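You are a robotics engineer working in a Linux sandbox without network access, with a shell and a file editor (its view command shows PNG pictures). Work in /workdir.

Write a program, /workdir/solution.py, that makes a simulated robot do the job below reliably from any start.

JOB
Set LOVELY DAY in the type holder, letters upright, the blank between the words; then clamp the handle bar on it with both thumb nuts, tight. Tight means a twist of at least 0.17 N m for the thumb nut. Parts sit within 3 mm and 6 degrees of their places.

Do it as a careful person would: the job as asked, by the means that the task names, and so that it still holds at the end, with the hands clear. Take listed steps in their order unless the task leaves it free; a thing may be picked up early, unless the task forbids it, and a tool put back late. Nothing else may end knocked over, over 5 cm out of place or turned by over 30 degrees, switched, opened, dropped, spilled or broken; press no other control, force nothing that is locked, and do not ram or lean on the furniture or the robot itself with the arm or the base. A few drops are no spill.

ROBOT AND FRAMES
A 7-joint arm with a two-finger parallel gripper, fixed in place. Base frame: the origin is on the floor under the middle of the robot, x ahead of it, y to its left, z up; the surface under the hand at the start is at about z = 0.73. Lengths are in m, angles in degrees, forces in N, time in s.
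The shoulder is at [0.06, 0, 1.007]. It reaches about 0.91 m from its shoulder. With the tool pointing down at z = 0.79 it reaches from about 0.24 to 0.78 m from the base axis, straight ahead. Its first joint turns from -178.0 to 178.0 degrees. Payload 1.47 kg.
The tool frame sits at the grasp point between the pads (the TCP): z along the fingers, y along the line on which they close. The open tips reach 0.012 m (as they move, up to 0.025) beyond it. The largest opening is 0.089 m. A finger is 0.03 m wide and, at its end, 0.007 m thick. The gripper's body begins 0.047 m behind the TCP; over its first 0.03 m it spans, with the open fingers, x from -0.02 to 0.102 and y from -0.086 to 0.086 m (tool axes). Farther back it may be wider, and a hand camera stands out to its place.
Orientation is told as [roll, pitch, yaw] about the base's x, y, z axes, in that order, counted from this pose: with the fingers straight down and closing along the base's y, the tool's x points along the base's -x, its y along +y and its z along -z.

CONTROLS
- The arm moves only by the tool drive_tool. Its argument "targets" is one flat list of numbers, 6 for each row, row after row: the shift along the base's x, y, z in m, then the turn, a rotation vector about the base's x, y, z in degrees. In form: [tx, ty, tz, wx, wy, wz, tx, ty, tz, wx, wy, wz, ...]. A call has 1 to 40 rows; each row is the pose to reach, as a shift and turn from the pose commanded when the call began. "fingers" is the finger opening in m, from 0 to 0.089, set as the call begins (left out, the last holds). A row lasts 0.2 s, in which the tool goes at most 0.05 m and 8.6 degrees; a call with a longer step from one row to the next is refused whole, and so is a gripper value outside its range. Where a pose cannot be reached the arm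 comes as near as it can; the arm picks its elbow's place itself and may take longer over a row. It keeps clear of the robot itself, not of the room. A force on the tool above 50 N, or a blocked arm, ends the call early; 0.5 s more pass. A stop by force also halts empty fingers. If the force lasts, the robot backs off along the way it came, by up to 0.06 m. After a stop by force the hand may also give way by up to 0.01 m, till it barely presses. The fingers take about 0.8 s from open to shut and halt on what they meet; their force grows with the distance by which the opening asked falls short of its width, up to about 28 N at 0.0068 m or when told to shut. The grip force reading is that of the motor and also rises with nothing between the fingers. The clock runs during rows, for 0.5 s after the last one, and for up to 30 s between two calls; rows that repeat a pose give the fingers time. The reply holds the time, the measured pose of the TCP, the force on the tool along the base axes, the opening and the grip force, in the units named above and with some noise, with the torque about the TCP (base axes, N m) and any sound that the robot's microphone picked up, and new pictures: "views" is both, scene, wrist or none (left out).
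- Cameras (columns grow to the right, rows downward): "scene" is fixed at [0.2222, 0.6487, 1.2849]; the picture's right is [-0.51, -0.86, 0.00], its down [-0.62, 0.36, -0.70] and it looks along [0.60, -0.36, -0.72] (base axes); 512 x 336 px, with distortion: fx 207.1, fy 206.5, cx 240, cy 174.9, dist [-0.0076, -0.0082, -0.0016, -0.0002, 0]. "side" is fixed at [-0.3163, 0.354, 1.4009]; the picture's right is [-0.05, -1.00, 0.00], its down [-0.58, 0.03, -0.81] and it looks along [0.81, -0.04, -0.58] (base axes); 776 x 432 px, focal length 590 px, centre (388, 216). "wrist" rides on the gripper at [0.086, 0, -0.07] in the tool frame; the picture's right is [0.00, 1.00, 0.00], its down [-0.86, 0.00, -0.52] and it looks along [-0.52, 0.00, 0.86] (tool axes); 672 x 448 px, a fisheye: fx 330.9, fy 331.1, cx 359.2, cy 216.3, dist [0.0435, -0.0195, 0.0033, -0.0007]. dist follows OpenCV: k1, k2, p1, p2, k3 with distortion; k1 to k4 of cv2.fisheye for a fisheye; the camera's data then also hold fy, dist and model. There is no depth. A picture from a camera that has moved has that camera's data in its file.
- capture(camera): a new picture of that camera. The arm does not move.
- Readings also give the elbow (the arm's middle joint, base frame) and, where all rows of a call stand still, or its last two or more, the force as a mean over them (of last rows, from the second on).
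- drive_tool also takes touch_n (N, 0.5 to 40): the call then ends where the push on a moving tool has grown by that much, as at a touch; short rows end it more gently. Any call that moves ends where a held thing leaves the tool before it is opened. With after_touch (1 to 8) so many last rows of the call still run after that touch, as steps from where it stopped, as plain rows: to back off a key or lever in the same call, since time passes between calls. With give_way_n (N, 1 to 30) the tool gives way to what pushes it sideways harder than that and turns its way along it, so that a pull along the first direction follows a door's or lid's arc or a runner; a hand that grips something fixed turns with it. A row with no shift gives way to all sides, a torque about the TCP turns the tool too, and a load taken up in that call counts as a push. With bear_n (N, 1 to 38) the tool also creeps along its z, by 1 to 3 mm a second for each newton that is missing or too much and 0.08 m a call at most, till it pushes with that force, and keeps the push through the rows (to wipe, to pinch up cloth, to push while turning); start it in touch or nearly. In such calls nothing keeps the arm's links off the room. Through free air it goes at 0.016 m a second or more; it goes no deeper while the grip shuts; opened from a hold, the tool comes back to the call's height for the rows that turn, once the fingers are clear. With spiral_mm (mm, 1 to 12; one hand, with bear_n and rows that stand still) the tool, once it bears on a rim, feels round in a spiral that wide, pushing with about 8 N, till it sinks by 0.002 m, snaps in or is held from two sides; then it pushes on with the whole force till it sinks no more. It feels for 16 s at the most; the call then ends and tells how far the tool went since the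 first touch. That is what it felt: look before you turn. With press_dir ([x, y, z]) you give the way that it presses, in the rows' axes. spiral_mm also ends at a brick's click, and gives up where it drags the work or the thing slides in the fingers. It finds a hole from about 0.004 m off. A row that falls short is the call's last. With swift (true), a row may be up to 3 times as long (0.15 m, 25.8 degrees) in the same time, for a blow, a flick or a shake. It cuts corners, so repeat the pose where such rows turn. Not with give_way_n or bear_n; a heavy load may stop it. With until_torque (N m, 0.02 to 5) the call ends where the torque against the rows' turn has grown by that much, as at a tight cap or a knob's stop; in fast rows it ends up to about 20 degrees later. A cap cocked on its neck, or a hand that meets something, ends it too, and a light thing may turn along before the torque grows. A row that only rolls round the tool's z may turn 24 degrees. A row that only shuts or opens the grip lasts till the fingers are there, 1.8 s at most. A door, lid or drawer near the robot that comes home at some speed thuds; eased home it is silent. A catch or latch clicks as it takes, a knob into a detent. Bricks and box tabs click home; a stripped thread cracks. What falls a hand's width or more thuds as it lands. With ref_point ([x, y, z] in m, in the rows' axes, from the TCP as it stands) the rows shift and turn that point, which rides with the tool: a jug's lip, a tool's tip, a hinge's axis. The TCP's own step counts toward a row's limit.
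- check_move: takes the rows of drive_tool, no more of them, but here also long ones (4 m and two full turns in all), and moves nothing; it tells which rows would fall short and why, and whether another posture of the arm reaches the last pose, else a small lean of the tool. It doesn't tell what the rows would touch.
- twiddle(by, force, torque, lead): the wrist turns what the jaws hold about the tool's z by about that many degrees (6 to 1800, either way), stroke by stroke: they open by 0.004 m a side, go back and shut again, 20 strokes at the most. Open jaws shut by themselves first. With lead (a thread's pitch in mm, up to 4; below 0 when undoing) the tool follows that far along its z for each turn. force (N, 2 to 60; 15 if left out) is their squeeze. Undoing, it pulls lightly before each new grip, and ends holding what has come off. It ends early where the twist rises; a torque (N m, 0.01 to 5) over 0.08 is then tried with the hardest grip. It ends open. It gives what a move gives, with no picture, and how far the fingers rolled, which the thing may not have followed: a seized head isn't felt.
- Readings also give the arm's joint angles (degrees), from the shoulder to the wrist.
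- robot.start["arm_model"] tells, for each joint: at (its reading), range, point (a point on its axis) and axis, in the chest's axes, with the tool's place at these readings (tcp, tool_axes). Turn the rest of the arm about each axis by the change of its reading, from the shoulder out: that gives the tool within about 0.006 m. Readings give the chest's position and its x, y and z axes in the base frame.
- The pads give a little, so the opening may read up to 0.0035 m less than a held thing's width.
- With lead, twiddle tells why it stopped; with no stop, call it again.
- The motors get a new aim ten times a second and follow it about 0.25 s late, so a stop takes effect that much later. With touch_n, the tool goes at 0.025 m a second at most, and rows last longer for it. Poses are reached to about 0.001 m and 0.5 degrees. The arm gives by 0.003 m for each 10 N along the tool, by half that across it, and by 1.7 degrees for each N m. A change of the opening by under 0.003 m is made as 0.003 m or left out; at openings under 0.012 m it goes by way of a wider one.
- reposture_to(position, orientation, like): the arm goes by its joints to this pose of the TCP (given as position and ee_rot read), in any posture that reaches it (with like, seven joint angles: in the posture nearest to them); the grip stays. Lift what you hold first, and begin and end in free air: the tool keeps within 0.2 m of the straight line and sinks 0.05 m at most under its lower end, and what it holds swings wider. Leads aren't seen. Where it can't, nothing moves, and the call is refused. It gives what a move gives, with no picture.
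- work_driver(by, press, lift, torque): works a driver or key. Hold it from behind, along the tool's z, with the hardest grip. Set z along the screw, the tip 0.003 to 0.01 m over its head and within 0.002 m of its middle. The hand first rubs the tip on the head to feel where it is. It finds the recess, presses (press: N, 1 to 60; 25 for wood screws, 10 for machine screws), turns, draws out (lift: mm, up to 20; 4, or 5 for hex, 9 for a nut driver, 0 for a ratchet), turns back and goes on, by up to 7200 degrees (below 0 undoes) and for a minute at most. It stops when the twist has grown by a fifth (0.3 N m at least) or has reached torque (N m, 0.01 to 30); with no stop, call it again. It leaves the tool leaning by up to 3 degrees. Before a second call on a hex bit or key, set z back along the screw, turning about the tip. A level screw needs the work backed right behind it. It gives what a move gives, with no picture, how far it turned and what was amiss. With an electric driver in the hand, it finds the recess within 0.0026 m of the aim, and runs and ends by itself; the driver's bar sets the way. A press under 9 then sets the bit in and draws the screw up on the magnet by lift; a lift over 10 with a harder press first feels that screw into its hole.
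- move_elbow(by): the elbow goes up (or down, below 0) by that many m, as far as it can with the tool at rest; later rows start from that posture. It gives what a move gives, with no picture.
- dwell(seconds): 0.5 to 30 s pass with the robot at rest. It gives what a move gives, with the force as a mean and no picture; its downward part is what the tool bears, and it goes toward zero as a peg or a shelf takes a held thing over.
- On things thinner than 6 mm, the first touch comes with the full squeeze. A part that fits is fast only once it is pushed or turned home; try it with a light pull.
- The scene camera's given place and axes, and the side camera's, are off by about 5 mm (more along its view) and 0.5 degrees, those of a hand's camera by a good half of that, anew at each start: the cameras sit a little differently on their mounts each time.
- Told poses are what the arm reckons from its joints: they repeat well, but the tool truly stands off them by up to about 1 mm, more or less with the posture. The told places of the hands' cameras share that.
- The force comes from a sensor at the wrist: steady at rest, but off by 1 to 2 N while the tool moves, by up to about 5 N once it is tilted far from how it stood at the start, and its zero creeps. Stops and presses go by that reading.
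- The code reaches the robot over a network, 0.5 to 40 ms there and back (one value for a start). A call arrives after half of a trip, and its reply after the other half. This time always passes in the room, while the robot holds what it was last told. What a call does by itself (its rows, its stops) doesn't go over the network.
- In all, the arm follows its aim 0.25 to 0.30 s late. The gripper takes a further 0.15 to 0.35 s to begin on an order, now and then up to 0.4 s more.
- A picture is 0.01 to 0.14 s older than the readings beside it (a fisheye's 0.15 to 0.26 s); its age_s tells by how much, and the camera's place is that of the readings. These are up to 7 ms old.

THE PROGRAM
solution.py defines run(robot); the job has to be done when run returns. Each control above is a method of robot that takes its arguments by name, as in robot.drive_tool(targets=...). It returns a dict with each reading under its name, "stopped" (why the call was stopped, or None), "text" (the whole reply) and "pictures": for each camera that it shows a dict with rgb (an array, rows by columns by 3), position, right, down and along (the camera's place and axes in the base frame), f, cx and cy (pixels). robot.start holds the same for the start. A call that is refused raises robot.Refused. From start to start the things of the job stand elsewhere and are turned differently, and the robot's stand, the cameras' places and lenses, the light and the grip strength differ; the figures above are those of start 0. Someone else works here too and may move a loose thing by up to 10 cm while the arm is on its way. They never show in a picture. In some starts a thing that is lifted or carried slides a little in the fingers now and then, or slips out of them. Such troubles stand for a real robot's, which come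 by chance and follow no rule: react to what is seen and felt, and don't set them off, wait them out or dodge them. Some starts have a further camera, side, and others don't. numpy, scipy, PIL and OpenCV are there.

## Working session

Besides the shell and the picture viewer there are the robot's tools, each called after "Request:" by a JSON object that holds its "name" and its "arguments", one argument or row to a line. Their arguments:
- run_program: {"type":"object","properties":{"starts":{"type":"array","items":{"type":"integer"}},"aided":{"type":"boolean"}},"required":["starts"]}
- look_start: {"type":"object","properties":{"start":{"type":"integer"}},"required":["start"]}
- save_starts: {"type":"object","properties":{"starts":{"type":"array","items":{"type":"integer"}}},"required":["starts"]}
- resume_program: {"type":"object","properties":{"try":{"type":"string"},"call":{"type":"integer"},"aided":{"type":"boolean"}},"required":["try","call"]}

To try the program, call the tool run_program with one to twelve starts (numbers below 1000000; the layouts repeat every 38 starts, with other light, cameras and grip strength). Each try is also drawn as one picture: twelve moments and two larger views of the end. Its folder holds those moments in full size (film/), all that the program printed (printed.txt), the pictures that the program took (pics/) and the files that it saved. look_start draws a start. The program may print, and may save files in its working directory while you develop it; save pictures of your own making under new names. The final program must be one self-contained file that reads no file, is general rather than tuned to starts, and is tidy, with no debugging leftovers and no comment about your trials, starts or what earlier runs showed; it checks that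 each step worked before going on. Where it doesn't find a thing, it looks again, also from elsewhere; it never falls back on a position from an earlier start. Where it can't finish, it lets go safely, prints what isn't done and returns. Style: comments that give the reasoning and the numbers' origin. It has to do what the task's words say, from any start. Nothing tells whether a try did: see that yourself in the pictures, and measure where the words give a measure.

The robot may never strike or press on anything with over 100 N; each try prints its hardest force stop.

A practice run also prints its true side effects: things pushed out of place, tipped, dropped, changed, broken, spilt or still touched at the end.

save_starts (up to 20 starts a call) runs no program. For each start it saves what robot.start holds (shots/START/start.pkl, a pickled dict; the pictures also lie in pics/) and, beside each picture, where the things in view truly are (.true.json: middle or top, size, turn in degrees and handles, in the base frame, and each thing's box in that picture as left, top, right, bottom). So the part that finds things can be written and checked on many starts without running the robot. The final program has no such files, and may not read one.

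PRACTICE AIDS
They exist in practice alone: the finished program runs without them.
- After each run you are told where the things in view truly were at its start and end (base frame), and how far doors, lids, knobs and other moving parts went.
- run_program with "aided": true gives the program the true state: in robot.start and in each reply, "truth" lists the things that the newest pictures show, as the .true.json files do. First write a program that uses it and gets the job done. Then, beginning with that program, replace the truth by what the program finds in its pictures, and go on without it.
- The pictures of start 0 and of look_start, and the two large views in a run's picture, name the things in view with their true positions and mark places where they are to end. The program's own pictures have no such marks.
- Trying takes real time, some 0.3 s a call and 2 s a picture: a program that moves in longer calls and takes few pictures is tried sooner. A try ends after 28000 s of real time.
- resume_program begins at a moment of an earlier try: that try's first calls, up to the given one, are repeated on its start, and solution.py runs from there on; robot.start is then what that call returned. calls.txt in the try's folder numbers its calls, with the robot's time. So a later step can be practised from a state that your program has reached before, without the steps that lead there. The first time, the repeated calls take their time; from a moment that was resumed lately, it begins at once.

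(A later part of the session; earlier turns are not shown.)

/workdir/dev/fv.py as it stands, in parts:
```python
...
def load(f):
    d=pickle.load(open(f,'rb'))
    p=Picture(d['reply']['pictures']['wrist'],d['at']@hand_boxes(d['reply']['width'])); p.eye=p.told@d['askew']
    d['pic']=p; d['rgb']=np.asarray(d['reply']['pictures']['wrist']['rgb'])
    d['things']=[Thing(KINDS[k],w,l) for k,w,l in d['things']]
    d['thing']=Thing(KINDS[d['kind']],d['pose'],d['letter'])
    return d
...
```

```bash
cd /workdir; head -60 runs/046_start154/trace.txt | cut -c1-260; cat runs/046_start154/printed.txt | head -30; python3 -c "
import json;w=json.load(open('dev/walls.json'));print(w['2'] if '2' in w else w[2])"
```

```text
   24 LET GO 0.0888 the force on the tool passed its limit at 86 N (the readings are from after the stop); the commanded pose is now the measured one | the force on the tool passed its limit at 86 N (the readings are from after the stop)
   46 LET GO 0.0888 the force on the tool passed its limit at 135 N (the readings are from after the stop); the commanded pose is now the measured one | the force on the tool passed its limit at 135 N (the readings are from after the stop)
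   71 LET GO 0.0888 the force on the tool passed its limit at 86 N (the readings are from after the stop); the commanded pose is now the measured one | the force on the tool passed its limit at 86 N (the readings are from after the stop)
   92 LET GO 0.0888 the force on the tool passed its limit at 93 N (the readings are from after the stop); the commanded pose is now the measured one | the force on the tool passed its limit at 93 N (the readings are from after the stop)
  114 LET GO 0.0888 the force on the tool passed its limit at 102 N (the readings are from after the stop); the commanded pose is now the measured one | the force on the tool passed its limit at 102 N (the readings are from after the stop)
  137 LET GO 0.0888 the force on the tool passed its limit at 96 N (the readings are from after the stop); the commanded pose is now the measured one | the force on the tool passed its limit at 96 N (the readings are from after the stop)
  162 LET GO 0.0888 the force on the tool passed its limit at 82 N (the readings are from after the stop); the commanded pose is now the measured one | the force on the tool passed its limit at 82 N (the readings are from after the stop)
  184 LET GO 0.0888 the force on the tool passed its limit at 118 N (the readings are from after the stop); the commanded pose is now the measured one | the force on the tool passed its limit at 118 N (the readings are from after the stop)
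  208 LET GO 0.0888 the force on the tool passed its limit at 123 N (the readings are from after the stop); the commanded pose is now the measured one | the force on the tool passed its limit at 123 N (the readings are from after the stop)
  230 LET GO 0.0888 the force on the tool passed its limit at 116 N (the readings are from after the stop); the commanded pose is now the measured one | the force on the tool passed its limit at 116 N (the readings are from after the stop)
  255 LET GO 0.0888 the force on the tool passed its limit at 124 N (the readings are from after the stop); the commanded pose is now the measured one | the force on the tool passed its limit at 124 N (the readings are from after the stop)
  276 LET GO 0.0888 the force on the tool passed its limit at 86 N (the readings are from after the stop); the commanded pose is now the measured one | the force on the tool passed its limit at 86 N (the readings are from after the stop)
Looking again: the force on the tool passed its limit at 86 N (the readings are from after the stop).
Looking again: the force on the tool passed its limit at 135 N (the readings are from after the stop).
Looking again: the force on the tool passed its limit at 86 N (the readings are from after the stop).
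Looking again: the force on the tool passed its limit at 93 N (the readings are from after the stop).
Looking again: the force on the tool passed its limit at 102 N (the readings are from after the stop).
Looking again: the force on the tool passed its limit at 96 N (the readings are from after the stop).
Looking again: the force on the tool passed its limit at 82 N (the readings are from after the stop).
Looking again: the force on the tool passed its limit at 118 N (the readings are from after the stop).
Looking again: the force on the tool passed its limit at 123 N (the readings are from after the stop).
Looking again: the force on the tool passed its limit at 116 N (the readings are from after the stop).
Looking again: the force on the tool passed its limit at 124 N (the readings are from after the stop).
Looking again: the force on the tool passed its limit at 86 N (the readings are from after the stop).
Not done: setting the type, laying the handle bar on it, starting the thumb nuts, tightening them.
[45, 0.788746893027748]
```

```bash
cd /workdir; cat dev/parts/10_geometry.py dev/parts/20_picture.py dev/parts/30_arm.py dev/parts/40_table.py
```

```text
"""Set LOVELY DAY in the type holder and clamp the handle bar on it with both thumb nuts.

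The hand camera surveys the table and models of the parts are fitted to its pictures. Every grasp and
every path is checked against those models and the wall before it is driven. Every step is checked by
sight or by feel, and after a mishap the table is surveyed anew.

Lengths are in m unless marked mm, angles in degrees. A pose is a 4 x 4 matrix.
"""
import functools
import itertools
from collections import Counter, namedtuple

import cv2
import numpy as np
from scipy import ndimage
from scipy.optimize import least_squares
from scipy.spatial.transform import Rotation

WORDS = "LOVELY DAY"
MM = 1e-3
TABLE = 0.73                    # height of the table's top, as told
X, Y, Z = np.eye(3)


class Trouble(Exception):
    """A step went otherwise than planned, so what is known about the table may be out of date."""


# ---------------------------------------------------------------- geometry

def spin(axis, degrees):
    """Rotation matrices about axis 0, 1 or 2, for one angle or an array of them."""
    a = np.radians(degrees)
    i, j = (axis + 1) % 3, (axis + 2) % 3
    r = np.zeros(np.shape(a) + (3, 3))
    r[..., axis, axis] = 1
    r[..., i, i] = r[..., j, j] = np.cos(a)
    r[..., j, i], r[..., i, j] = np.sin(a), -np.sin(a)
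    return r


def pose(at=(0, 0, 0), axes=np.eye(3)):
    t = np.eye(4)
    t[:3, :3], t[:3, 3] = axes, at
    return t


def turned(axis, degrees):
    return pose(axes=spin(axis, degrees))


def raised(t, by):
    return pose(by * Z) @ t


def about(point, degrees):
    """A turn about the vertical through a point."""
    return pose(point, spin(2, degrees)) @ pose(-point)


def levelled(t):
    """The pose turned about its own z until its y is level."""
    return t @ turned(2, heading(t[2, :2]))


def carry(t, points):
    return np.asarray(points) @ t[:3, :3].T + t[:3, 3]


def heading(vector):
    return np.degrees(np.arctan2(vector[1], vector[0]))


def wrap(degrees):
    return (degrees + 180) % 360 - 180


def unit(v):
    return v / (np.linalg.norm(v, axis=-1, keepdims=True) + 1e-12)


def apart(a, b):
    """Distance between the origins of two poses."""
    return np.linalg.norm(a[:3, 3] - b[:3, 3])


def turn_between(a, b):
    """Rotation vector, in base axes, that takes pose a to pose b."""
    return Rotation.from_matrix(b[:3, :3] @ a[:3, :3].T).as_rotvec(degrees=True)


def lattice(xs, ys, z=0.0):
    """Points of a level grid, rows by columns by 3."""
    x, y = np.meshgrid(xs, ys)
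    return np.dstack([x, y, np.full(x.shape, z)])


inverse = np.linalg.inv


def boxes(*spans):
    """Boxes from (x0, x1, y0, y1, z0, z1) in mm, each as the map that stretches the cube of +-1 onto it."""
    spans = np.reshape(spans, (-1, 3, 2)) * MM
    return np.array([pose(s.mean(1), np.diag(np.ptp(s, axis=1) / 2)) for s in spans]).reshape(-1, 4, 4)


def extent(solids, direction):
    """How far some boxes reach along a direction."""
    along = direction @ solids[:, :3]
    return (along[:, 3] + abs(along[:, :3]).sum(1)).max()


def clearance(a, b):
    """Least gap between two sets of boxes, by separating axes: never more than the true gap."""
    if not len(a) or not len(b):
        return np.inf
    a, b = np.broadcast_arrays(a[:, None, :3].swapaxes(2, 3), b[None, :, :3].swapaxes(2, 3))
    edges = np.concatenate([a[:, :, :3], b[:, :, :3]], 2)
    crossed = np.cross(a[:, :, [0, 0, 0, 1, 1, 1, 2, 2, 2]], b[:, :, [0, 1, 2] * 3])
    axes = unit(np.concatenate([edges, crossed + 1e-10], 2))        # parallel edges give no axis: any one will do
    between = abs(axes @ (a[:, :, 3] - b[:, :, 3])[..., None])[..., 0]
    return (between - abs(axes @ edges.swapaxes(2, 3)).sum(3)).max(2).min()


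# ---------------------------------------------------------------- pictures

def materials(rgb):
    """Masks of the materials, by log colour ratios. They count from the dull red of the table, which takes
    out the camera's cast and exposure; the limits lie midway between the values measured on the parts."""
    r, g, b = np.log(rgb + 2).transpose(2, 0, 1)
    reddish = (r - g > 0.17) & (b - g > -0.5 * (r - g)) & (b < r - 0.1) & (g > np.median(g) - 0.7)
    light, red, blue = (v - np.median(v[reddish] if reddish.any() else v) for v in (g, r - g, b - g))
    return {"table": (red > -0.17) & (abs(blue) < 0.1),
            "bare": (red > -0.08) & (red < 0.1) & (abs(blue) < 0.06),      # table beyond all doubt
            "slate": (red < -0.36) & (blue > 0.06) & (light < 0.45),
            "brown": (red < -0.12) & (blue < -0.03) & (blue > -0.2),
            "wood": (blue < -0.2) & (blue > -0.58),
            "brass": blue < -0.58,
            "rubber": (red > 0.14) & (blue > -0.2),
            "white": (red < -0.25) & (abs(blue) < 0.15) & (light > 0.2)}


class Picture:
    """A picture with its camera. The lens follows OpenCV's models; the tiny tangential terms are left out."""

    def __init__(self, data, hand=boxes()):
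        self.hand = hand                    # boxes round the hand and what it held, which hide what is behind
        axes = Rotation.from_matrix(np.transpose([data["right"], data["down"], data["along"]])).as_matrix()
        self.told = self.eye = pose(data["position"], axes)
        self.focus = np.array([data["f"], data.get("fy", data["f"])])
        self.centre = np.array([data["cx"], data["cy"]])
        self.fisheye = data.get("model") == "fisheye"
        self.bend = list(data.get("dist", [0, 0]))[:4 if self.fisheye else 2]

        rgb = np.asarray(data["rgb"], np.float32)
        self.size = np.array(rgb.shape[1::-1])
        self.ink = rgb[..., 1:].mean(2)     # without red, a label's red underline is as dark as its letter
        soft = cv2.GaussianBlur(rgb, (0, 0), 0.8)
        self.blue = np.log(soft[..., 2] + 2)
        self.masks = materials(soft)
        across, down = (cv2.Sobel(soft, cv2.CV_32F, *d) / 8 / np.median(soft) for d in ((1, 0), (0, 1)))
        self.edges = np.dstack([(down * down).sum(2), -2 * (across * down).sum(2), (across * across).sum(2)])

    def project(self, points):
        """Pixel coordinates of points in the base frame; far outside for what the lens cannot see."""
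        p = np.float32((points - self.eye[:3, 3]) @ self.eye[:3, :3])
        aside = np.hypot(p[..., 0], p[..., 1]) + 1e-9
        angle = np.arctan2(aside, p[..., 2])
        r = angle if self.fisheye else np.tan(np.minimum(angle, 1.1))
        r = np.where(angle < 1.03, r * np.polyval(self.bend[::-1] + [1], r * r), 9)
        return p[..., :2] * (r / aside)[..., None] * self.focus + self.centre

    def sample(self, layer, points):
        """A layer of this picture at points in the base frame; zero outside the picture."""
        return lookup(layer, self.project(points))

    def sees(self, points, solids=boxes()):
        """Which points are in the picture and hidden neither by the hand nor by some boxes."""
        seen = (abs(self.project(points) - self.size / 2) < self.size / 2 - 3).all(-1)
        for box in inverse(np.concatenate([self.hand, solids])):
            eye = carry(box, self.eye[:3, 3])
            ray = carry(box, points[seen]) - eye
            enters, leaves = ((-np.sign(ray) - eye) / ray).max(1), ((np.sign(ray) - eye) / ray).min(1)
            seen[seen] = (enters < 0) | (enters > np.minimum(leaves, 1))
        return seen

    def outline(self, points):
        """The pixels within the convex outline of some points, with a rim of two."""
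        uv = np.int32(np.clip(self.project(points), -2000, 2000).round()).reshape(-1, 2)
        mask = cv2.fillConvexPoly(np.zeros(self.size[::-1], np.uint8), cv2.convexHull(uv), 1)
        return cv2.dilate(mask, np.ones((5, 5))) > 0

    def detail(self, points):
        """Pixels to the mm at some points."""
        return self.focus[0] * MM / np.linalg.norm(points - self.eye[:3, 3], axis=-1)


def lookup(layer, uv):
    flat = np.float32(uv).reshape(-1, 2)
    rows = np.resize(flat, (len(flat) // 1024 + 1, 1024, 2))        # remap wants a picture of moderate sides
    values = cv2.remap(np.float32(layer), rows, None, cv2.INTER_LINEAR)
    return values.reshape(-1, *layer.shape[2:])[:len(flat)].reshape(uv.shape[:-1] + layer.shape[2:])


# ---------------------------------------------------------------- the arm

DOWN = pose(axes=np.diag([-1.0, 1, -1]))    # the tool's axes at roll = pitch = yaw = 0
TIPS = 25 * MM                              # the nearly shut tips reach this far beyond the TCP, as told
WIDE = 0.089                                # largest opening, as told


def hand_boxes(opening, shut=None):
    """Boxes round the hand in the tool frame, measured in pictures and by touch.

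    With shut, they take in the room that the fingers sweep on their way to that width.
    """
    w, inner = opening / MM / 2, (shut or opening) / MM / 2
    fingers = [(-wide, wide, *sorted((s * inner, s * (w + thick))), back, front) for s in (1, -1)
               for wide, thick, back, front in ((15.5, 7, 5, 25), (9, 12.5, 5, 18), (15.5, 13, -25, 5))]    # tip, rib, root
    links, knuckles = w + 33, 57 + 0.66 * w
    return boxes(*fingers, (-18, 18, -links, links, -47, -22), (-22, 22, -knuckles, knuckles, -85, -45),
                 (-38, 38, -50, 50, -150, -65), (-55, 0, -16, 16, -125, -74),     # body and its junction box
                 (68, 100, -15, 15, -95, -60), (30, 108, -15, 15, -120, -82),     # camera and its stalk
                 (-52, 52, -52, 52, -290, -150))                                  # wrist


def steps_between(first, last, most):
    """Even steps from some joint angles to others, in which no joint turns by more than so many degrees."""
    return np.linspace(first, last, int(abs(np.subtract(last, first)).max() / most) + 2)[1:]


class Kinematics:
    """The arm's joints turn about z, y, z, y, z, y, z, and the first three meet in the shoulder."""

    def __init__(self, start):
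        model = start["arm_model"]
        back, points = np.eye(4), []        # undo the joints one by one to get the links at zero angles
        for angle, point, axis in zip(model["at"], model["point"], model["axis"]):
            point, axis = carry(back, point), unit(back[:3, :3] @ axis)
            undo = Rotation.from_rotvec(-angle * axis, degrees=True).as_matrix()
            back = pose(point, undo) @ pose(-point) @ back
            points.append(point)
        self.shoulder = points[1] + start["chest position"]
        links = np.diff([points[1], points[3], points[5], carry(back, model["tcp"])], axis=0) * [1, 0, 1]
        self.upper, self.fore, self.hand = links
        self.limits = np.array(model["range"])

    def forward(self, q):
        """The tool's pose and the places of elbow and wrist at joint angles q."""
        r = spin(2, q[0]) @ spin(1, q[1]) @ spin(2, q[2])
        elbow = self.shoulder + r @ self.upper
        r = r @ spin(1, q[3])
        wrist = elbow + r @ self.fore
        r = r @ spin(2, q[4]) @ spin(1, q[5])
        return pose(wrist + r @ self.hand, r @ spin(2, q[6] + 180)), elbow, wrist

    def postures(self, tool):
        """All joint angles that give a pose: with the last joint chosen, the others follow in closed form."""
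        q7 = np.arange(*self.limits[6], 0.5)
        r6 = tool[:3, :3] @ spin(2, -q7 - 180)
        reach = tool[:3, 3] - r6 @ self.hand - self.shoulder
        upper, fore = np.linalg.norm(self.upper), np.linalg.norm(self.fore)
        bend = ((reach ** 2).sum(1) - upper ** 2 - fore ** 2) / (2 * upper * fore)
        q4 = np.degrees(np.arccos(np.clip(bend, -1, 1))) + heading(self.upper[::-2]) - heading(self.fore[::-2])
        in_fore = spin(1, -q4) @ self.upper + self.fore
        in_hand = np.einsum("nji,nj->ni", r6, reach)
        lean = in_fore[:, 2] / np.hypot(in_hand[:, 0], in_hand[:, 2])
        real = (abs(bend) < 1) & (abs(lean) < 1)
        q7, r6, reach, q4, in_fore, in_hand, lean = (v[real] for v in (q7, r6, reach, q4, in_fore, in_hand, lean))
        found = []
        for wrist_side, shoulder_side in itertools.product((1, -1), repeat=2):
            q6 = wrap(np.degrees(np.arctan2(-in_hand[:, 0], in_hand[:, 2]) + wrist_side * np.arccos(lean)))
            r5 = r6 @ spin(1, -q6)
            q5 = -heading(np.einsum("nji,nj->in", r5, reach) * in_fore[:, 0])
            r3 = r5 @ spin(2, -q5) @ spin(1, -q4)
            q1 = heading(shoulder_side * r3[:, :, 2].T)
            q2 = shoulder_side * np.degrees(np.arccos(np.clip(r3[:, 2, 2], -1, 1)))
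            q3 = heading(shoulder_side * (r3[:, 2] * [-1, 1, 0]).T)
            found.append(np.c_[q1, q2, q3, q4, q5, q6, q7])
        return np.vstack(found)

    def solve(self, tool, like=None):
        """The plainest posture for a pose (elbow up, joints off their stops) and its strain, or (None, inf).

        With like, the posture is the one nearest to those joint angles.
        """
        q = self.postures(tool)
        room = np.minimum(q - self.limits[:, 0], self.limits[:, 1] - q)
        swung = abs(wrap(q[:, 0] - heading(tool[:3, 3] - self.shoulder)))
        good = (room.min(1) > 5) & (abs(q[:, 2]) < 70) & (abs(q[:, 4]) < 110) & (swung < 70) & (q[:, 3] > 30)
        # A mast stands on a rear corner of the stand: the arm is neither to swing round to it nor to lean back on it.
        good &= (abs(q[:, 0]) < 107) & (abs(heading(tool[:3, 3] - self.shoulder)) < 107) & (q[:, 1] > -37)
        if not good.any():
            return None, np.inf
        q, room = q[good], room[good]
        strain = (q[:, 4] / 60) ** 2 + (q[:, 2] / 30) ** 2 + (np.maximum(0, 2 - room / 10) ** 2).sum(1)
        best = np.argmin(strain if like is None else ((q - like) ** 2).sum(1))
        return tuple(q[best]), strain[best]


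class Arm:
    """Drives the robot, and keeps the hand and what it holds clear of the scene on the way."""

    def __init__(self, robot, scene):
        self.robot, self.scene = robot, scene
        self.kinematics = Kinematics(robot.start)
        self.note(robot.start)
        self.aim = self.at                  # the pose last commanded, from which rows count
        self.load = boxes()                 # what is held, in the tool frame

    def note(self, reply):
        self.reply = reply
        self.at = pose(reply["position"], Rotation.from_euler("xyz", reply["ee_rot"], degrees=True).as_matrix()) @ DOWN
        self.force = np.array(reply.get("mean force", reply["contact_force"]))
        self.width = reply["width"]

    def drive(self, poses, **options):
        """One row to each pose. Tells whether the last one was reached."""
        rows = [np.r_[t[:3, 3] - self.aim[:3, 3], turn_between(self.aim, t)] for t in poses]
        self.note(self.robot.drive_tool(targets=np.ravel(rows).tolist(), **options))
        reached = not self.reply["stopped"] and apart(self.at, poses[-1]) < 4 * MM
        self.aim = poses[-1] if reached else self.at
        return reached

    def line(self, goal, step=0.04, **options):
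        """Straight to a pose, within the limits of 0.05 m and 8.6 degrees a row and 40 rows a call."""
        shift, turn = goal[:3, 3] - self.aim[:3, 3], turn_between(self.aim, goal)
        rows = int(min(39, max(np.linalg.norm(shift) / step, np.linalg.norm(turn) / 8))) + 1
        return self.drive([pose(self.aim[:3, 3] + k * shift,
                                Rotation.from_rotvec(k * turn, degrees=True).as_matrix() @ self.aim[:3, :3])
                           for k in np.arange(1, rows + 1) / rows], **options)

    def fingers(self, opening):
        self.drive([self.aim], fingers=opening)

    def picture(self):
        """A wrist picture after a still row, since a picture is up to 0.26 s older than its readings."""
        self.drive([self.aim], views="wrist")
        return Picture(self.reply["pictures"]["wrist"], self.at @ hand_boxes(self.width))

    def body(self, q, opening):
        """Boxes round the hand, the wrist and the forearm at joint angles q."""
        tool, elbow, wrist = self.kinematics.forward(q)
        knots = [pose(wrist + k * (elbow - wrist), 0.05 * np.eye(3)) for k in (0, 0.3)]
        return np.concatenate([tool @ hand_boxes(opening), knots])

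    def above(self, tool, load):
        """A pose lifted until the hand and its load are in free air."""
        lowest = -extent(tool @ np.concatenate([hand_boxes(0.03), load]), -Z)
        return raised(tool, max(0, self.scene.sky - lowest))

    def porch(self, tool):
        """The pose drawn back until 40 mm from the wall: moves by the joints are too rough for less."""
        solids = tool @ np.concatenate([hand_boxes(self.width), self.load])
        lacking = 40 * MM - clearance(solids, self.scene.wall)
        return pose(-lacking * self.scene.table[:3, 1]) @ tool if lacking > 5 * MM else tool

    def way_is_clear(self, first, last):
        """Follows the straight way through joint space in steps of 4 degrees."""
        solids = self.scene.solids()
        for q in steps_between(first, last, 4)[:-1]:
            moving = np.concatenate([self.body(q, self.width), self.kinematics.forward(q)[0] @ self.load])
            if (-extent(moving, -Z) < self.scene.sky - 6 * MM or clearance(moving, solids) < 6 * MM
                    or clearance(moving, self.scene.wall) < 22 * MM):
                return False
        return True

    def open_air(self, tool):
        """A waypoint for a pose: the fingers straight down, over the table, well in from the wall and its ends."""
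        table = self.scene.table
        foot, along = carry(inverse(table), [self.kinematics.shoulder, tool[:3, 3]])[:, 0]
        return pose(carry(table, (foot + 0.6 * (along - foot), -0.07, 0.17)), spin(2, heading(tool[:3, 1]) - 90)) @ DOWN

    def travel(self, goal):
        """From free air to a pose in free air, by as few stops as give a clear way. False if there is none."""
        leave, arrive = self.porch(self.aim), self.porch(goal)
        last = self.kinematics.solve(arrive)[0]
        if not last:
            return False
        if apart(leave, self.aim) > 0:
            self.line(leave)
        stops = ([(raised(leave, up), self.reply["joint angles"]) for up in (0.03, 0.08)]
                 + [(raised(self.open_air(end), up), None) for end in (leave, arrive) for up in (0, 0.1)]
                 + [(raised(arrive, up), last) for up in (0.08, 0.03)])
        stops = list(filter(None, (self.kinematics.solve(tool, like)[0] for tool, like in stops)))
        is_clear, refusals = functools.lru_cache(None)(self.way_is_clear), 0
        for route in ([*via, last] for count in range(5) for via in itertools.combinations(stops, count)):
            if refusals < 3 and all(map(is_clear, [tuple(self.reply["joint angles"]), *route], route)):
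                try:
                    for q in route:
                        self.swing(q)
                except self.robot.Refused:
                    refusals += 1
                    continue
                if apart(arrive, goal) > 0 and not self.line(goal, touch_n=10):
                    self.line(arrive)
                    raise Trouble("the hand was held up near the wall")
                return True
        return False

    def swing(self, last):
        """Straight through joint space, in legs of at most 45 degrees.

        On a longer leg the robot may choose a way of its own, which has not been checked against the wall.
        """
        for q in steps_between(self.reply["joint angles"], last, 45):
            tool = self.kinematics.forward(q)[0]
            angles = Rotation.from_matrix((tool @ DOWN)[:3, :3]).as_euler("xyz", degrees=True)
            self.note(self.robot.reposture_to(position=tool[:3, 3].tolist(), orientation=angles.tolist(),
                                              like=q.tolist()))
            if self.reply["stopped"] or apart(self.at, tool) > 10 * MM:
                self.aim = self.at
                raise Trouble((self.reply["stopped"] or "the arm was held up on its way").split(";")[0])
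            self.aim = tool


# ---------------------------------------------------------------- the table and the wall

def largest_patch(mask):
    patches, _ = ndimage.label(ndimage.binary_opening(mask, iterations=3))
    return patches == 1 + np.bincount(patches.ravel(), minlength=2)[1:].argmax()


def table_round(points):
    """The table's top round some points: a pose (x along it, y toward the wall), half length and half width."""
    if len(points) < 2000:
        raise Trouble("the table is not in sight")
    centre, size, angle = cv2.minAreaRect(np.float32(points[:, :2]))
    angle += 90 * (size[1] > size[0])
    angle += 180 * (np.dot(spin(2, angle)[:2, 1], centre) < 0)
    return pose((*centre, TABLE), spin(2, angle)), np.sort(size)[::-1] / 2


def guess_table(pictures):
    """A first idea of the table, from all that any picture shows of it."""
    grid = lattice(*[np.arange(-1, 1.1, 5 * MM)] * 2, TABLE)
    tops = [largest_patch(picture.sample(picture.masks["table"], grid) > 0.5) for picture in pictures]
    return table_round(grid[largest_patch(np.any(tops, 0))])


class Scene:
    """What is known to stand where."""

    def __init__(self):
        self.things = []

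    def set_table(self, table, half, wall_gap):
        self.table, self.half = table, half
        x, y = half / MM
        y += wall_gap / MM
        # Higher up, the wall carries a light switch. What stands beyond the table's ends is not known.
        self.wall = table @ boxes((-2000, 2000, y, y + 200, -100, 1000), (-2000, 2000, y - 20, y, 330, 1000))
        self.furniture = table @ boxes((-2000, 2000, -2000, 2000, -200, 0), (x + 100, 2000, -500, y, 0, 250),
                                       (-2000, -x - 100, -500, y, 0, 250))

    def all(self, *kinds):
        return [thing for thing in self.things if thing.kind in kinds]

    @property
    def sky(self):
        """The height from which on the air is free: 15 mm over the tallest thing, or over the 55 mm of the bar."""
        return max([TABLE + 55 * MM] + [extent(thing.solids, Z) for thing in self.things]) + 15 * MM

    def has_room(self, solids):
        """Whether some boxes lie over the table, well in from its edges."""
        solids = inverse(self.table) @ solids
        return all(extent(solids, side * axis) < half - 25 * MM
                   for axis, half in zip((X, Y), self.half) for side in (1, -1))

    def solids(self, but=()):
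        """Boxes round everything but the wall and some things; the table comes first."""
        return np.concatenate([self.furniture] + [t.solids for t in self.things if t not in but])
```

```bash
cd /workdir; cat dev/parts/60_survey.py; cat dev/rp.py; cat dev/trace.py dev/wrapper.py; ls runs/046_start154 runs/046_start154/pics | head -40
```

```text
# ---------------------------------------------------------------- finding the parts

def table_grid(scene, step, height, margin=0.0):
    x, y = scene.half + margin
    return carry(scene.table, lattice(np.arange(-x, x, step), np.arange(-y, y, step), height))


def vote(pictures, masks, points, solids=boxes(), says=None):
    """How far the pictures agree that each point lies on a mask; near pictures count for much more."""
    yes = total = np.zeros(points.shape[:-1])
    for picture, mask in zip(pictures, masks):
        weight = picture.sees(points, solids) * np.minimum(picture.detail(points), 1.5) ** 3
        weight = weight * says(picture, points) if says else weight
        yes, total = yes + weight * picture.sample(mask, points), total + weight
    return yes / (total + 0.3)


def against_table(scene, picture, points):
    """Which points a picture shows in front of the table or the wall; the floor is coloured like wood and brass."""
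    eye = picture.eye[:3, 3]
    behind = carry(inverse(scene.table), eye + (points - eye) * ((TABLE - eye[2]) / (points[..., 2:] - eye[2])))
    return (abs(behind[..., 0]) < scene.half[0]) & (behind[..., 1] > -scene.half[1])


def masks_of(pictures, *materials):
    return [np.any([picture.masks[material] for material in materials], 0) for picture in pictures]


def sight_labels(picture, scene, holders):
    """The standing letter blocks in one picture: bright spots and the holder's pockets, matched with each letter."""
    grid = table_grid(scene, 2 * MM, TALL * MM, 0.02)
    blue = picture.sample(picture.blue, grid)
    bright = ndimage.gaussian_filter(blue, 3)
    spots = grid[(bright == ndimage.maximum_filter(bright, 7)) & (bright > ndimage.grey_opening(bright, 17) + 0.15)]
    spots = np.vstack([spots] + [carry(t.pose, lattice(POCKETS, [0], TALL)[0] * MM) for t in holders])
    spots = spots[picture.sees(spots) & (picture.detail(spots) > 1)]
    disc = lattice(np.arange(-12, 13), np.arange(-12, 13)).reshape(-1, 3) * MM
    disc = disc[np.linalg.norm(disc, axis=1) < 12 * MM]
    shifts = lattice(np.arange(-4, 5), np.arange(-4, 5)).reshape(-1, 1, 3) * MM
    turns = spin(2, np.arange(0, 360, 10))
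    patterns = np.array([label_pattern(letter, disc @ turns) for letter in LABELS])
    found = []
    for spot in spots:
        likeness = patterns @ pattern(picture.sample(picture.ink, spot + shifts + disc)).T
        letter, turn, shift = np.unravel_index(likeness.argmax(), likeness.shape)
        thing = Thing(LETTER, pose(spot + shifts[shift, 0] - TALL / 2 * MM * Z, turns[turn]), list(LABELS)[letter])
        if likeness.max() > 0.6 and label_shows(thing.pose, picture):
            thing.pose, match = climb(matcher(thing, [picture]), thing.pose, [0.5, 0.5, 0, 0, 0, 4], rounds=7)
            if match > 0.8:
                found.append((match, thing, picture))
    return found


def group_labels(pictures, scene, holders=()):
    """The sightings (thing, picture) of each standing letter block, the best one first."""
    groups = []
    sightings = [s for picture in pictures for s in sight_labels(picture, scene, holders)]
    for _, thing, picture in sorted(sightings, key=lambda s: -s[0]):
        near = [g for g in groups if apart(g[0][0].pose, thing.pose) < 15 * MM]
        if not near:
            groups.append([(thing, picture)])
        elif np.linalg.norm(turn_between(near[0][0][0].pose, thing.pose)) < 10:
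            near[0].append((thing, picture))
    return groups


def calibrate(groups):
    """How the camera sits askew on its mount: the pose that makes all sightings of each label agree."""
    def askew(x):
        return pose(x[:3] * MM, Rotation.from_rotvec(x[3:], degrees=True).as_matrix())

    def misfit(x):
        out = [x / [3, 3, 3, 0.3, 0.3, 0.3] * 0.2]          # the told doubts, against 0.2 mm for a sighting
        for sightings in groups:
            eyes = np.array([p.told @ askew(x) for _, p in sightings])
            rays = np.array([eye[:3, :3] @ carry(inverse(p.eye), t.at + TALL / 2 * MM * Z)
                             for eye, (t, p) in zip(eyes, sightings)])
            spots = eyes[:, :3, 3] + rays * ((TABLE + TALL * MM - eyes[:, 2, 3]) / rays[:, 2])[:, None]
            out.append((spots - spots.mean(0))[:, :2].ravel() / MM)
        return np.concatenate(out)
    return askew(least_squares(misfit, np.zeros(6), loss="soft_l1", f_scale=0.4).x)


def read_label(thing, pictures, solids=boxes()):
    """Gives a letter block the letter, and the one of its two headings, that its label matches best."""
    pictures = [p for p in pictures if label_shows(thing.pose, p, solids)]
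    fits = []
    for letter, turn in itertools.product(LABELS, (0, 180)):
        guess = Thing(LETTER, thing.pose @ turned(2, turn), letter)
        score = matcher(guess, pictures, most=3)
        fits.append((score(guess.pose[None])[0], score, guess))
    fits = [(*climb(score, guess.pose, [0.5, 0.5, 0, 0, 0, 2], guess.pose[:3, :3], rounds=6), guess.letter)
            for _, score, guess in sorted(fits, key=lambda fit: -fit[0])[:3]]
    where, match, letter = max(fits, key=lambda fit: fit[1])
    thing.pose, thing.letter = (where, letter) if match > 0.7 else (thing.pose, None)


def settle_height(thing, picture, pictures):
    """Moves a sighted letter along its line of sight, if other pictures show that it stands on something."""
    ray = thing.at + TALL / 2 * MM * Z - picture.eye[:3, 3]
    poses = np.array([pose(ray / ray[2] * up * MM) @ thing.pose for up in range(36)])
    scores = matcher(thing, [p for p in pictures if label_shows(thing.pose, p)])(poses)
    if scores.max() > scores[:3].max() + 0.1:
        thing.pose = poses[scores.argmax()]


def find_oblong(scene, pictures, materials, length, width, height):
    """The pose of the level oblong (mm) that some materials fill best, and how much better than its rim."""
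    grid = table_grid(scene, 2 * MM, height * MM)
    votes = np.float32(vote(pictures, masks_of(pictures, *materials), grid, says=functools.partial(against_table, scene)))
    offsets = lattice(*[np.arange(-150, 151, 2)] * 2)
    fits = []
    for angle in range(0, 180, 3):
        outside = (abs(offsets @ spin(2, angle))[..., :2] - [length / 2, width / 2]).max(2)
        inside, rim = outside < 0, (outside > 3) & (outside < 12)
        share = cv2.filter2D(votes, -1, inside / inside.sum() - rim / rim.sum(), borderType=cv2.BORDER_CONSTANT)
        fits.append((pose(grid.reshape(-1, 3)[share.argmax()], scene.table[:3, :3] @ spin(2, angle)), share.max()))
    return max(fits, key=lambda fit: fit[1])


def find_long_parts(scene, pictures):
    """Holder, type rest and nut block by their tops; the bar by its grip: on the table, the rest or the holder."""
    things = []
    for kind, materials, length, width, heights in (
            (HOLDER, ["slate"], 264, 52, [20]), (REST, ["brown"], 160, 170, [18]), (NUT_BLOCK, ["wood"], 130, 50, [12]),
            (BAR, ["brown", "wood"], 100, 18, [46, 46 + 18, 46 + MOUNTED])):
        fits = []
        for height in heights:
            where, share = find_oblong(scene, pictures, materials, length, width, height)
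            if share > 0.25:
                where = raised(where, -heights[0] * MM)
                fits.append(climb(matcher(Thing(kind, where), pictures), where, [1.5, 1.5, 0, 0, 0, 1.2]))
        if fits:
            where, match = max(fits, key=lambda fit: fit[1])
            if kind is BAR:                 # it may have slipped from the fingers and lie askew on something
                askew, better = climb(matcher(Thing(kind, where), pictures), where, [1.5, 1.5, 3, 2, 2, 0.5])
                where = askew if better > match + 0.04 else where
            things.append(Thing(kind, where))
    return things


ATTITUDES = np.array([np.eye(3), spin(0, 180), spin(0, 90), spin(1, 90)])    # on either end, on either side


def fit_loose(kind, seed, pictures, masks, solids):
    """The pose of a nut or of a block's wood near a seed, and its match. Many poses are drawn by lot; those
    that lie best within the outlines in all pictures are judged by their edges and improved."""
    steps = np.arange(-30, 31, 2) * MM
    hull = vote(pictures, masks, seed + np.stack(np.meshgrid(steps, steps, steps, indexing="ij"), 3))
    score = matcher(Thing(kind, pose(seed)), pictures, solids)
    dice, count, fits = np.random.default_rng(0), 20000, []
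    for leaning in (False, True):
        tries = np.tile(np.eye(4), (count, 1, 1))
        tries[:, :3, 3] = seed + dice.normal(0, [3, 3, 6], (count, 3)) * MM
        tries[:, :3, :3] = (Rotation.random(count, dice).as_matrix() if leaning else
                            spin(2, dice.uniform(0, 360, count)) @ dice.choice(ATTITUDES, count))
        points = spread_out(tries, 0.93 * kind.edges[::4, :3])
        inside = ndimage.map_coordinates(hull, ((points - seed) / MM / 2 + 15).T, order=0).mean(0)
        tries = tries[np.argsort((points[..., 2].min(1) < TABLE - MM) - inside)[:1000]]
        spread = np.array([1, 1, 1, 5 * leaning, 5 * leaning, 5])
        rough = [climb(score, t, spread, rounds=5) for t in tries[np.argsort(-score(tries))[:6]]]
        fits.append(climb(score, max(rough, key=lambda fit: fit[1])[0], spread / 2))
    return fits[int(fits[1][1] > fits[0][1] + 0.03)]        # more freedom always fits a little better


def name_block(wood, pictures, solids):
    """A letter block has its label on one end of the wood and its rubber on the other; the blank has neither."""
    solids = np.concatenate([solids, wood @ BLANK.solids])
    label = np.c_[oblong(12, 16), np.full(4, 15.5)] * MM
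    rubber = np.c_[np.vstack([oblong(12, 16), oblong(6, 17), oblong(13, 8)]), np.full(12, -17)] * MM
    ends = [wood, wood @ turned(0, 180)]
    signs = [vote(pictures, masks_of(pictures, "white"), carry(end, label), solids).mean()
             + 2 * vote(pictures, masks_of(pictures, "rubber"), carry(end, rubber), solids).mean() for end in ends]
    if max(signs) < 0.25:
        return Thing(BLANK, max(ends, key=lambda end: end[2, 2]))
    thing = Thing(LETTER, ends[np.argmax(signs)] @ pose((0, 0, (15 - TALL / 2) * MM)))
    if thing.upright:
        read_label(thing, pictures)
    return thing


def find_loose(scene, pictures, things, kind, material, count):
    """Adds the nuts or blocks that stand wherever the pictures agree on their material and nothing known explains it."""
    def says(picture, points):
        known = picture.masks["white"].copy()
        for thing in things:
            if thing.kind in ((NUT,) if kind is NUT else (NUT, LETTER, BLANK, NUT_BLOCK)):
                known |= picture.outline(carry(thing.pose, thing.kind.edges[:, :3]))
        on_stud = points[..., 2] > TABLE + 50 * MM
        return (against_table(scene, picture, points) | on_stud) * picture.sample(~known, points)

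    grid = np.array([table_grid(scene, 3 * MM, h * MM) for h in (8, 15, 22, 29, 58)])
    worth = np.ones(grid.shape[:3], bool)
    worth[-1] = False
    for holder in (t for t in things if t.kind is HOLDER and kind is NUT):
        worth[-1] = np.linalg.norm(abs(carry(inverse(holder.pose), grid[-1])[..., :2]) - [STUD * MM, 0], axis=2) < 0.02
    masks = masks_of(pictures, material)
    outlines = masks if kind is NUT else masks_of(pictures, material, "rubber", "white")
    for _ in range(count + 2):
        votes = np.zeros(worth.shape)
        votes[worth] = vote(pictures, masks, grid[worth], says=says)
        worth &= votes > 0.15
        votes = ndimage.gaussian_filter(votes, (0, 2, 2))
        if count <= 0 or votes.max() < 0.35:
            break
        seed = grid.reshape(-1, 3)[votes.argmax()]
        solids = bodies(things)
        where, match = fit_loose(kind, seed, pictures, outlines, solids)
        if match > 0.42 and all(apart(where, t.pose) > 12 * MM for t in things if t.kind in (NUT, LETTER, BLANK)):
            gap = -extent(where @ kind.solids, -Z) - TABLE
            where = raised(where, -gap) if kind is NUT and where[2, 2] > 0.99 and gap < 3 * MM else where
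            things.append(Thing(NUT, levelled(where)) if kind is NUT else name_block(where, pictures, solids))
            count -= 1
        else:
            worth &= np.linalg.norm(grid - seed, axis=3) > 15 * MM


def find_seated_blank(pictures, holder):
    """Between letters, little of the blank shows but its top, so each pocket is searched for that."""
    seats = [holder.pose @ pose(np.array([x, 0, TYPE_HEIGHT - 15]) * MM) for x in POCKETS]
    top = np.c_[oblong(10, 14), np.full(4, 15)] * MM
    return [Thing(BLANK, seat) for seat in seats
            if vote(pictures, masks_of(pictures, "wood"), carry(seat, top)).min() > 0.6]


def find_things(scene, pictures):
    things = find_long_parts(scene, pictures)
    holders = [t for t in things if t.kind is HOLDER]
    for (thing, picture), *_ in group_labels(pictures, scene, holders):
        settle_height(thing, picture, pictures)
        if all(apart(thing.pose, t.pose) > 12 * MM for t in things if t.kind is LETTER):
            read_label(thing, pictures, bodies(things))
            things.append(thing)
    for holder in holders:
        things += find_seated_blank(pictures, holder)
    find_loose(scene, pictures, things, NUT, "brass", 2)
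    find_loose(scene, pictures, things, BLANK, "wood", len(WORDS) - sum(t.kind in (LETTER, BLANK) for t in things))
    return things


"""load wrist pictures from a run's pics folder"""
import sys,json,glob,pickle,time; sys.path.insert(0,'/workdir/dev')
from sol import *
from PIL import Image
np.set_printoptions(precision=2,suppress=True,linewidth=200)
MOUNT=pose((0.086,0,-0.07),Rotation.from_matrix(np.transpose([[0,1,0],[-.856,0,-.517],[-.517,0,.856]])).as_matrix())
def pics(run,lo,hi,askew=None):
    if askew is None: askew=pickle.load(open('/workdir/runs/%s/fit001.pkl'%run,'rb'))['askew']
    out=[]
    for f in sorted(glob.glob('/workdir/runs/%s/pics/*_wrist.png'%run)):
        n=int(f.split('/')[-1].split('_')[0])
        if lo<=n<=hi:
            d=json.load(open(f[:-3]+'json')); d['rgb']=np.array(Image.open(f).convert('RGB'))
            p=Picture(d); p.hand=p.told@inverse(MOUNT)@hand_boxes(WIDE); p.eye=p.told@askew; p.rgb=d['rgb']; out.append(p)
    return out
def scene_of(s):
    f=[k for k in range(s%38,80,38) if glob.glob('/workdir/dev/cache/all%d.pkl'%k)][0]
    A,tb,half,T=pickle.load(open('/workdir/dev/cache/all%d.pkl'%f,'rb')); sc=Scene(); sc.set_table(tb,half,.013); return sc
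def nm(t): return (t.letter or {'letter block':'?','blank block':'_'}.get(t.kind.name,t.kind.name.split()[-1]))+('' if t.upright else '~')
KINDS={k.name:k for k in (LETTER,BLANK,NUT,HOLDER,BAR,REST,NUT_BLOCK)}
def survey(f):
    d=pickle.load(open('/workdir/runs/'+f,'rb')); sc=Scene(); sc.set_table(d['table'],d['half'],.013); P=[]
    for data,hand,eye in d['pics']:
        p=Picture(data,hand); p.eye=eye; p.rgb=np.asarray(data['rgb']); P.append(p)
    return sc,P
class Fake:
    class Refused(Exception): pass
    def __init__(s,st): s.start=st
def state(run,n,start=3):
    """scene and arm at a saved fit"""
    d=pickle.load(open('/workdir/runs/%s/fit%03d.pkl'%(run,n),'rb'))
    s=pickle.load(open(sorted(glob.glob('/workdir/runs/%s/survey*.pkl'%run))[0],'rb')); sc=Scene(); sc.set_table(s['table'],s['half'],.013)
    sc.things=[Thing(KINDS[k],w,l) for k,w,l in d['things']]
    arm=Arm(Fake(pickle.load(open('/workdir/shots/%d/start.pkl'%start,'rb'))),sc); arm.note(d['reply']); arm.aim=arm.at
    return d,sc,arm
"""dev only: logs what the job does to trace.txt in the run's folder"""
import sys,pickle,time,os; sys.path.insert(0,'/workdir/dev')
import numpy as np
def install(sol,keep=False):
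    from scipy.spatial.transform import Rotation
    S=sol
    np.set_printoptions(precision=1,suppress=True,linewidth=220,floatmode='fixed')
    G={}
    out=open('trace.txt','w')
    def clock(): return G['J'].arm.reply['clock']
    def say(*a): print('%5.0f'%clock(),*a,file=out,flush=True)
    def nm(t): return t.letter or {'letter block':'?','blank block':'_'}.get(t.kind.name,t.kind.name.split()[-1])
    def tilt(t): return np.degrees(np.arccos(np.clip(-t[2,2],-1,1)))
    def err(thing,where):
        tr=G['J'].arm.reply.get('truth')
        if not tr: return ''
        c=[t for t in tr if t['name']==thing.kind.name and 'centre' in t]
        if not c: return ''
        z={'type holder':.026,'handle bar':.0273}.get(thing.kind.name,0)
        p=S.carry(where,(0,0,z))
        t=min(c,key=lambda t:np.linalg.norm(np.array(t['centre'])-p))
        dy=(S.heading(where[:3,0])-t.get('yaw',0)+90)%180-90
        return 'ERR %s yaw %.0f tilt %s/%.0f'%((p-t['centre'])*1e3,dy if thing.kind is not S.NUT else 0,t.get('tilt'),np.degrees(np.arccos(np.clip(where[2,2],-1,1))))
    def wrapm(cls,name,after=None,before=None):
        if not hasattr(cls,name): return
        f=getattr(cls,name)
        def g(self,*a,**k):
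            c=before(self,*a,**k) if before else None
            r=f(self,*a,**k)
            if after: after(self,r,c,*a,**k)
            return r
        setattr(cls,name,g)
    def inited(s,r,c,robot):
        G.update(J=s)
        if keep: pickle.dump(robot.start,open('start.pkl','wb'))
    wrapm(S.Job,'__init__',inited)
    _jump=S.Arm.swing
    def jump(self,q):
        q0=np.array(self.reply['joint angles'])
        try: return _jump(self,q)
        except self.robot.Refused as e:
            say('   REFUSED',q0,np.array(self.reply['joint angles']),np.array(q),str(e)[:150]); raise
    S.Arm.swing=jump
    wrapm(S.Arm,'travel',lambda s,r,c,g:r or say('   NOWAY',np.array(s.reply['joint angles']),s.kinematics.solve(g),g[:3].ravel().round(3).tolist()))
    def driven(s,r,c,poses,**k):
        if not r and not s.reply['stopped'] and 'bear_n' not in k: say('   SHORT',(s.at[:3,3]-poses[-1][:3,3])*1e3,S.turn_between(poses[-1],s.at),k,np.array(s.reply['joint angles']),[l for l in s.reply['text'].split('\n') if 'short' in l or 'row' in l])
    wrapm(S.Arm,'drive',driven)
    last={}
    _climb=S.climb
    def climb2(*a,**k):
        r=_climb(*a,**k); last['r']=r; return r
    S.climb=climb2
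    _refit=S.Eyes.refit
    count=[0]
    def refit(self,thing,pictures,spread,*a,**k):
        w0=thing.pose.copy(); axes=np.eye(3)
        try: return _refit(self,thing,pictures,spread,*a,**k)
        finally:
            w,m=last['r']; held=thing not in self.scene.things
            say('   %s %s m %.2f d %s r %s'%('inhand' if held else 'refit',nm(thing),m,(w[:3,3]-w0[:3,3])@axes*1e3,S.turn_between(w0,w)@axes),err(thing,w0 if held else w))
            if keep:
                count[0]+=1
                pickle.dump(dict(reply=self.arm.reply,at=self.arm.at,askew=self.askew,kind=thing.kind.name,letter=thing.letter,pose=w0,fit=w,held=held,
                    load=self.arm.load,grip=G['J'].hand.grasp and G['J'].hand.grasp.grip,holding=G['J'].hand.held and (G['J'].hand.held.kind.name,G['J'].hand.held.letter),things=[(t.kind.name,t.pose,t.letter) for t in self.scene.things]),open('fit%03d.pkl'%count[0],'wb'))
    S.Eyes.refit=refit
    wrapm(S.Hand,'take',None,lambda s,t,g:say('PICK',nm(t),t.at*1e3,'tilt %.0f'%tilt(t.pose@S.inverse(g.grip)),'grip',g.grip[:3,3]*1e3,'w %.0f'%(g.width*1e3)))
    wrapm(S.Hand,'lower',lambda s,r,c,t,*a,**k:say('   lower short %.1f xy %s tilt %.0f'%(r*1e3,(s.arm.at[:2,3]-t[:2,3])*1e3,tilt(t)),s.arm.force,(s.arm.reply['stopped'] or '')[:40]))
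    def glanced(s,r,c):
        h=G['J'].hand
        if h.held and s.arm.reply.get('truth'): say('   held',nm(h.held),err(h.held,s.arm.at@h.grasp.grip),'toolx',s.arm.at[:3,0])
    wrapm(S.Eyes,'glance',glanced)
    wrapm(S.Hand,'ease_in',lambda s,r,c,t,up:say('   eased %.1f up %.0f xy %s'%((s.arm.at[2,3]-t[2,3])*1e3,up*1e3,(s.arm.at[:2,3]-t[:2,3])*1e3),s.arm.force,'grip',s.arm.reply['grip_force']))
    wrapm(S.Hand,'press',lambda s,r,c,*a,**k:say('   PRESS',a,k,'sank %.1f'%(r*1e3),s.arm.force,(s.arm.reply['stopped'] or '')[:40]))
    _pi=S.Picture.__init__
    def pi(self,data,*a): _pi(self,data,*a); self.data=data
    S.Picture.__init__=pi
    wrapm(S.Hand,'park',None,lambda s,g:say('PARK',g[:3,3]*1e3))
    wrapm(S.Job,'nut_height',lambda s,r,c,*a:say('   height %.1f'%(r*1e3)))
    _ft=S.find_things
    def ft(scene,pictures):
        count[0]+=1
        if keep: pickle.dump(dict(table=scene.table,half=scene.half,pics=[(p.data,p.hand,p.eye) for p in pictures]),open('survey%03d.pkl'%count[0],'wb'))
        r=_ft(scene,pictures); say('SURVEY',len(pictures),' '.join(nm(t)+('' if t.upright else '~') for t in r))
        return r
    S.find_things=ft
    _tw=S.Job.twist
    def tw(self,*a):
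        r=_tw(self,*a); last.setdefault('tw',[]).append('%.0f'%(r*100)); last['f']=max(last.get('f',0),np.hypot(*self.arm.force[:2])); return r
    S.Job.twist=tw
    wrapm(S.Job,'turn_nut',lambda s,r,c,*a,**k:say('TURNED %d %.0f %.2f'%a,k,'%.2f'%r,'maxF %.1f'%last.pop('f',0),'\n        twists',' '.join(last.pop('tw',[]))))
    wrapm(S.Planner,'stroke',lambda s,r,c,*a:say('   stroke tilt %.0f half %.0f'%(tilt(r[0]),r[1])))
    def noted(s,r,c,reply):
        for l in reply.get('text','').split('\n'):
            if l.startswith('sound') or 'leant' in l or 'microph' in l or 'heard' in l: 
                if 'J' in G: say('   SOUND',l[:80])
    wrapm(S.Arm,'note',noted)
    wrapm(S.Hand,'let_go',None,lambda s:say('LET GO',s.arm.width,s.arm.reply['stopped'],'|',sys.exc_info()[1]))
    return say
import sys; sys.path.insert(0,'/workdir/dev')
import importlib.util as u
sp=u.spec_from_file_location('devtrace','/workdir/dev/trace.py'); m=u.module_from_spec(sp); sp.loader.exec_module(m)
import sol
m.install(sol,keep=True)
sol.MISHAPS=12
run=sol.run
runs/046_start154:
calls.txt
film
film.png
pics
printed.txt
solution.py
start.pkl
trace.txt

runs/046_start154/pics:
000_scene.json
000_scene.png
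000_side.json
000_side.png
000_wrist.json
000_wrist.png
007_wrist.json
007_wrist.png
011_wrist.json
011_wrist.png
016_wrist.json
016_wrist.png
018_wrist.json
018_wrist.png
020_wrist.json
020_wrist.png
028_wrist.json
028_wrist.png
032_wrist.json
032_wrist.png
037_wrist.json
037_wrist.png
039_wrist.json
039_wrist.png
041_wrist.json
041_wrist.png
049_wrist.json
049_wrist.png
052_wrist.json
```

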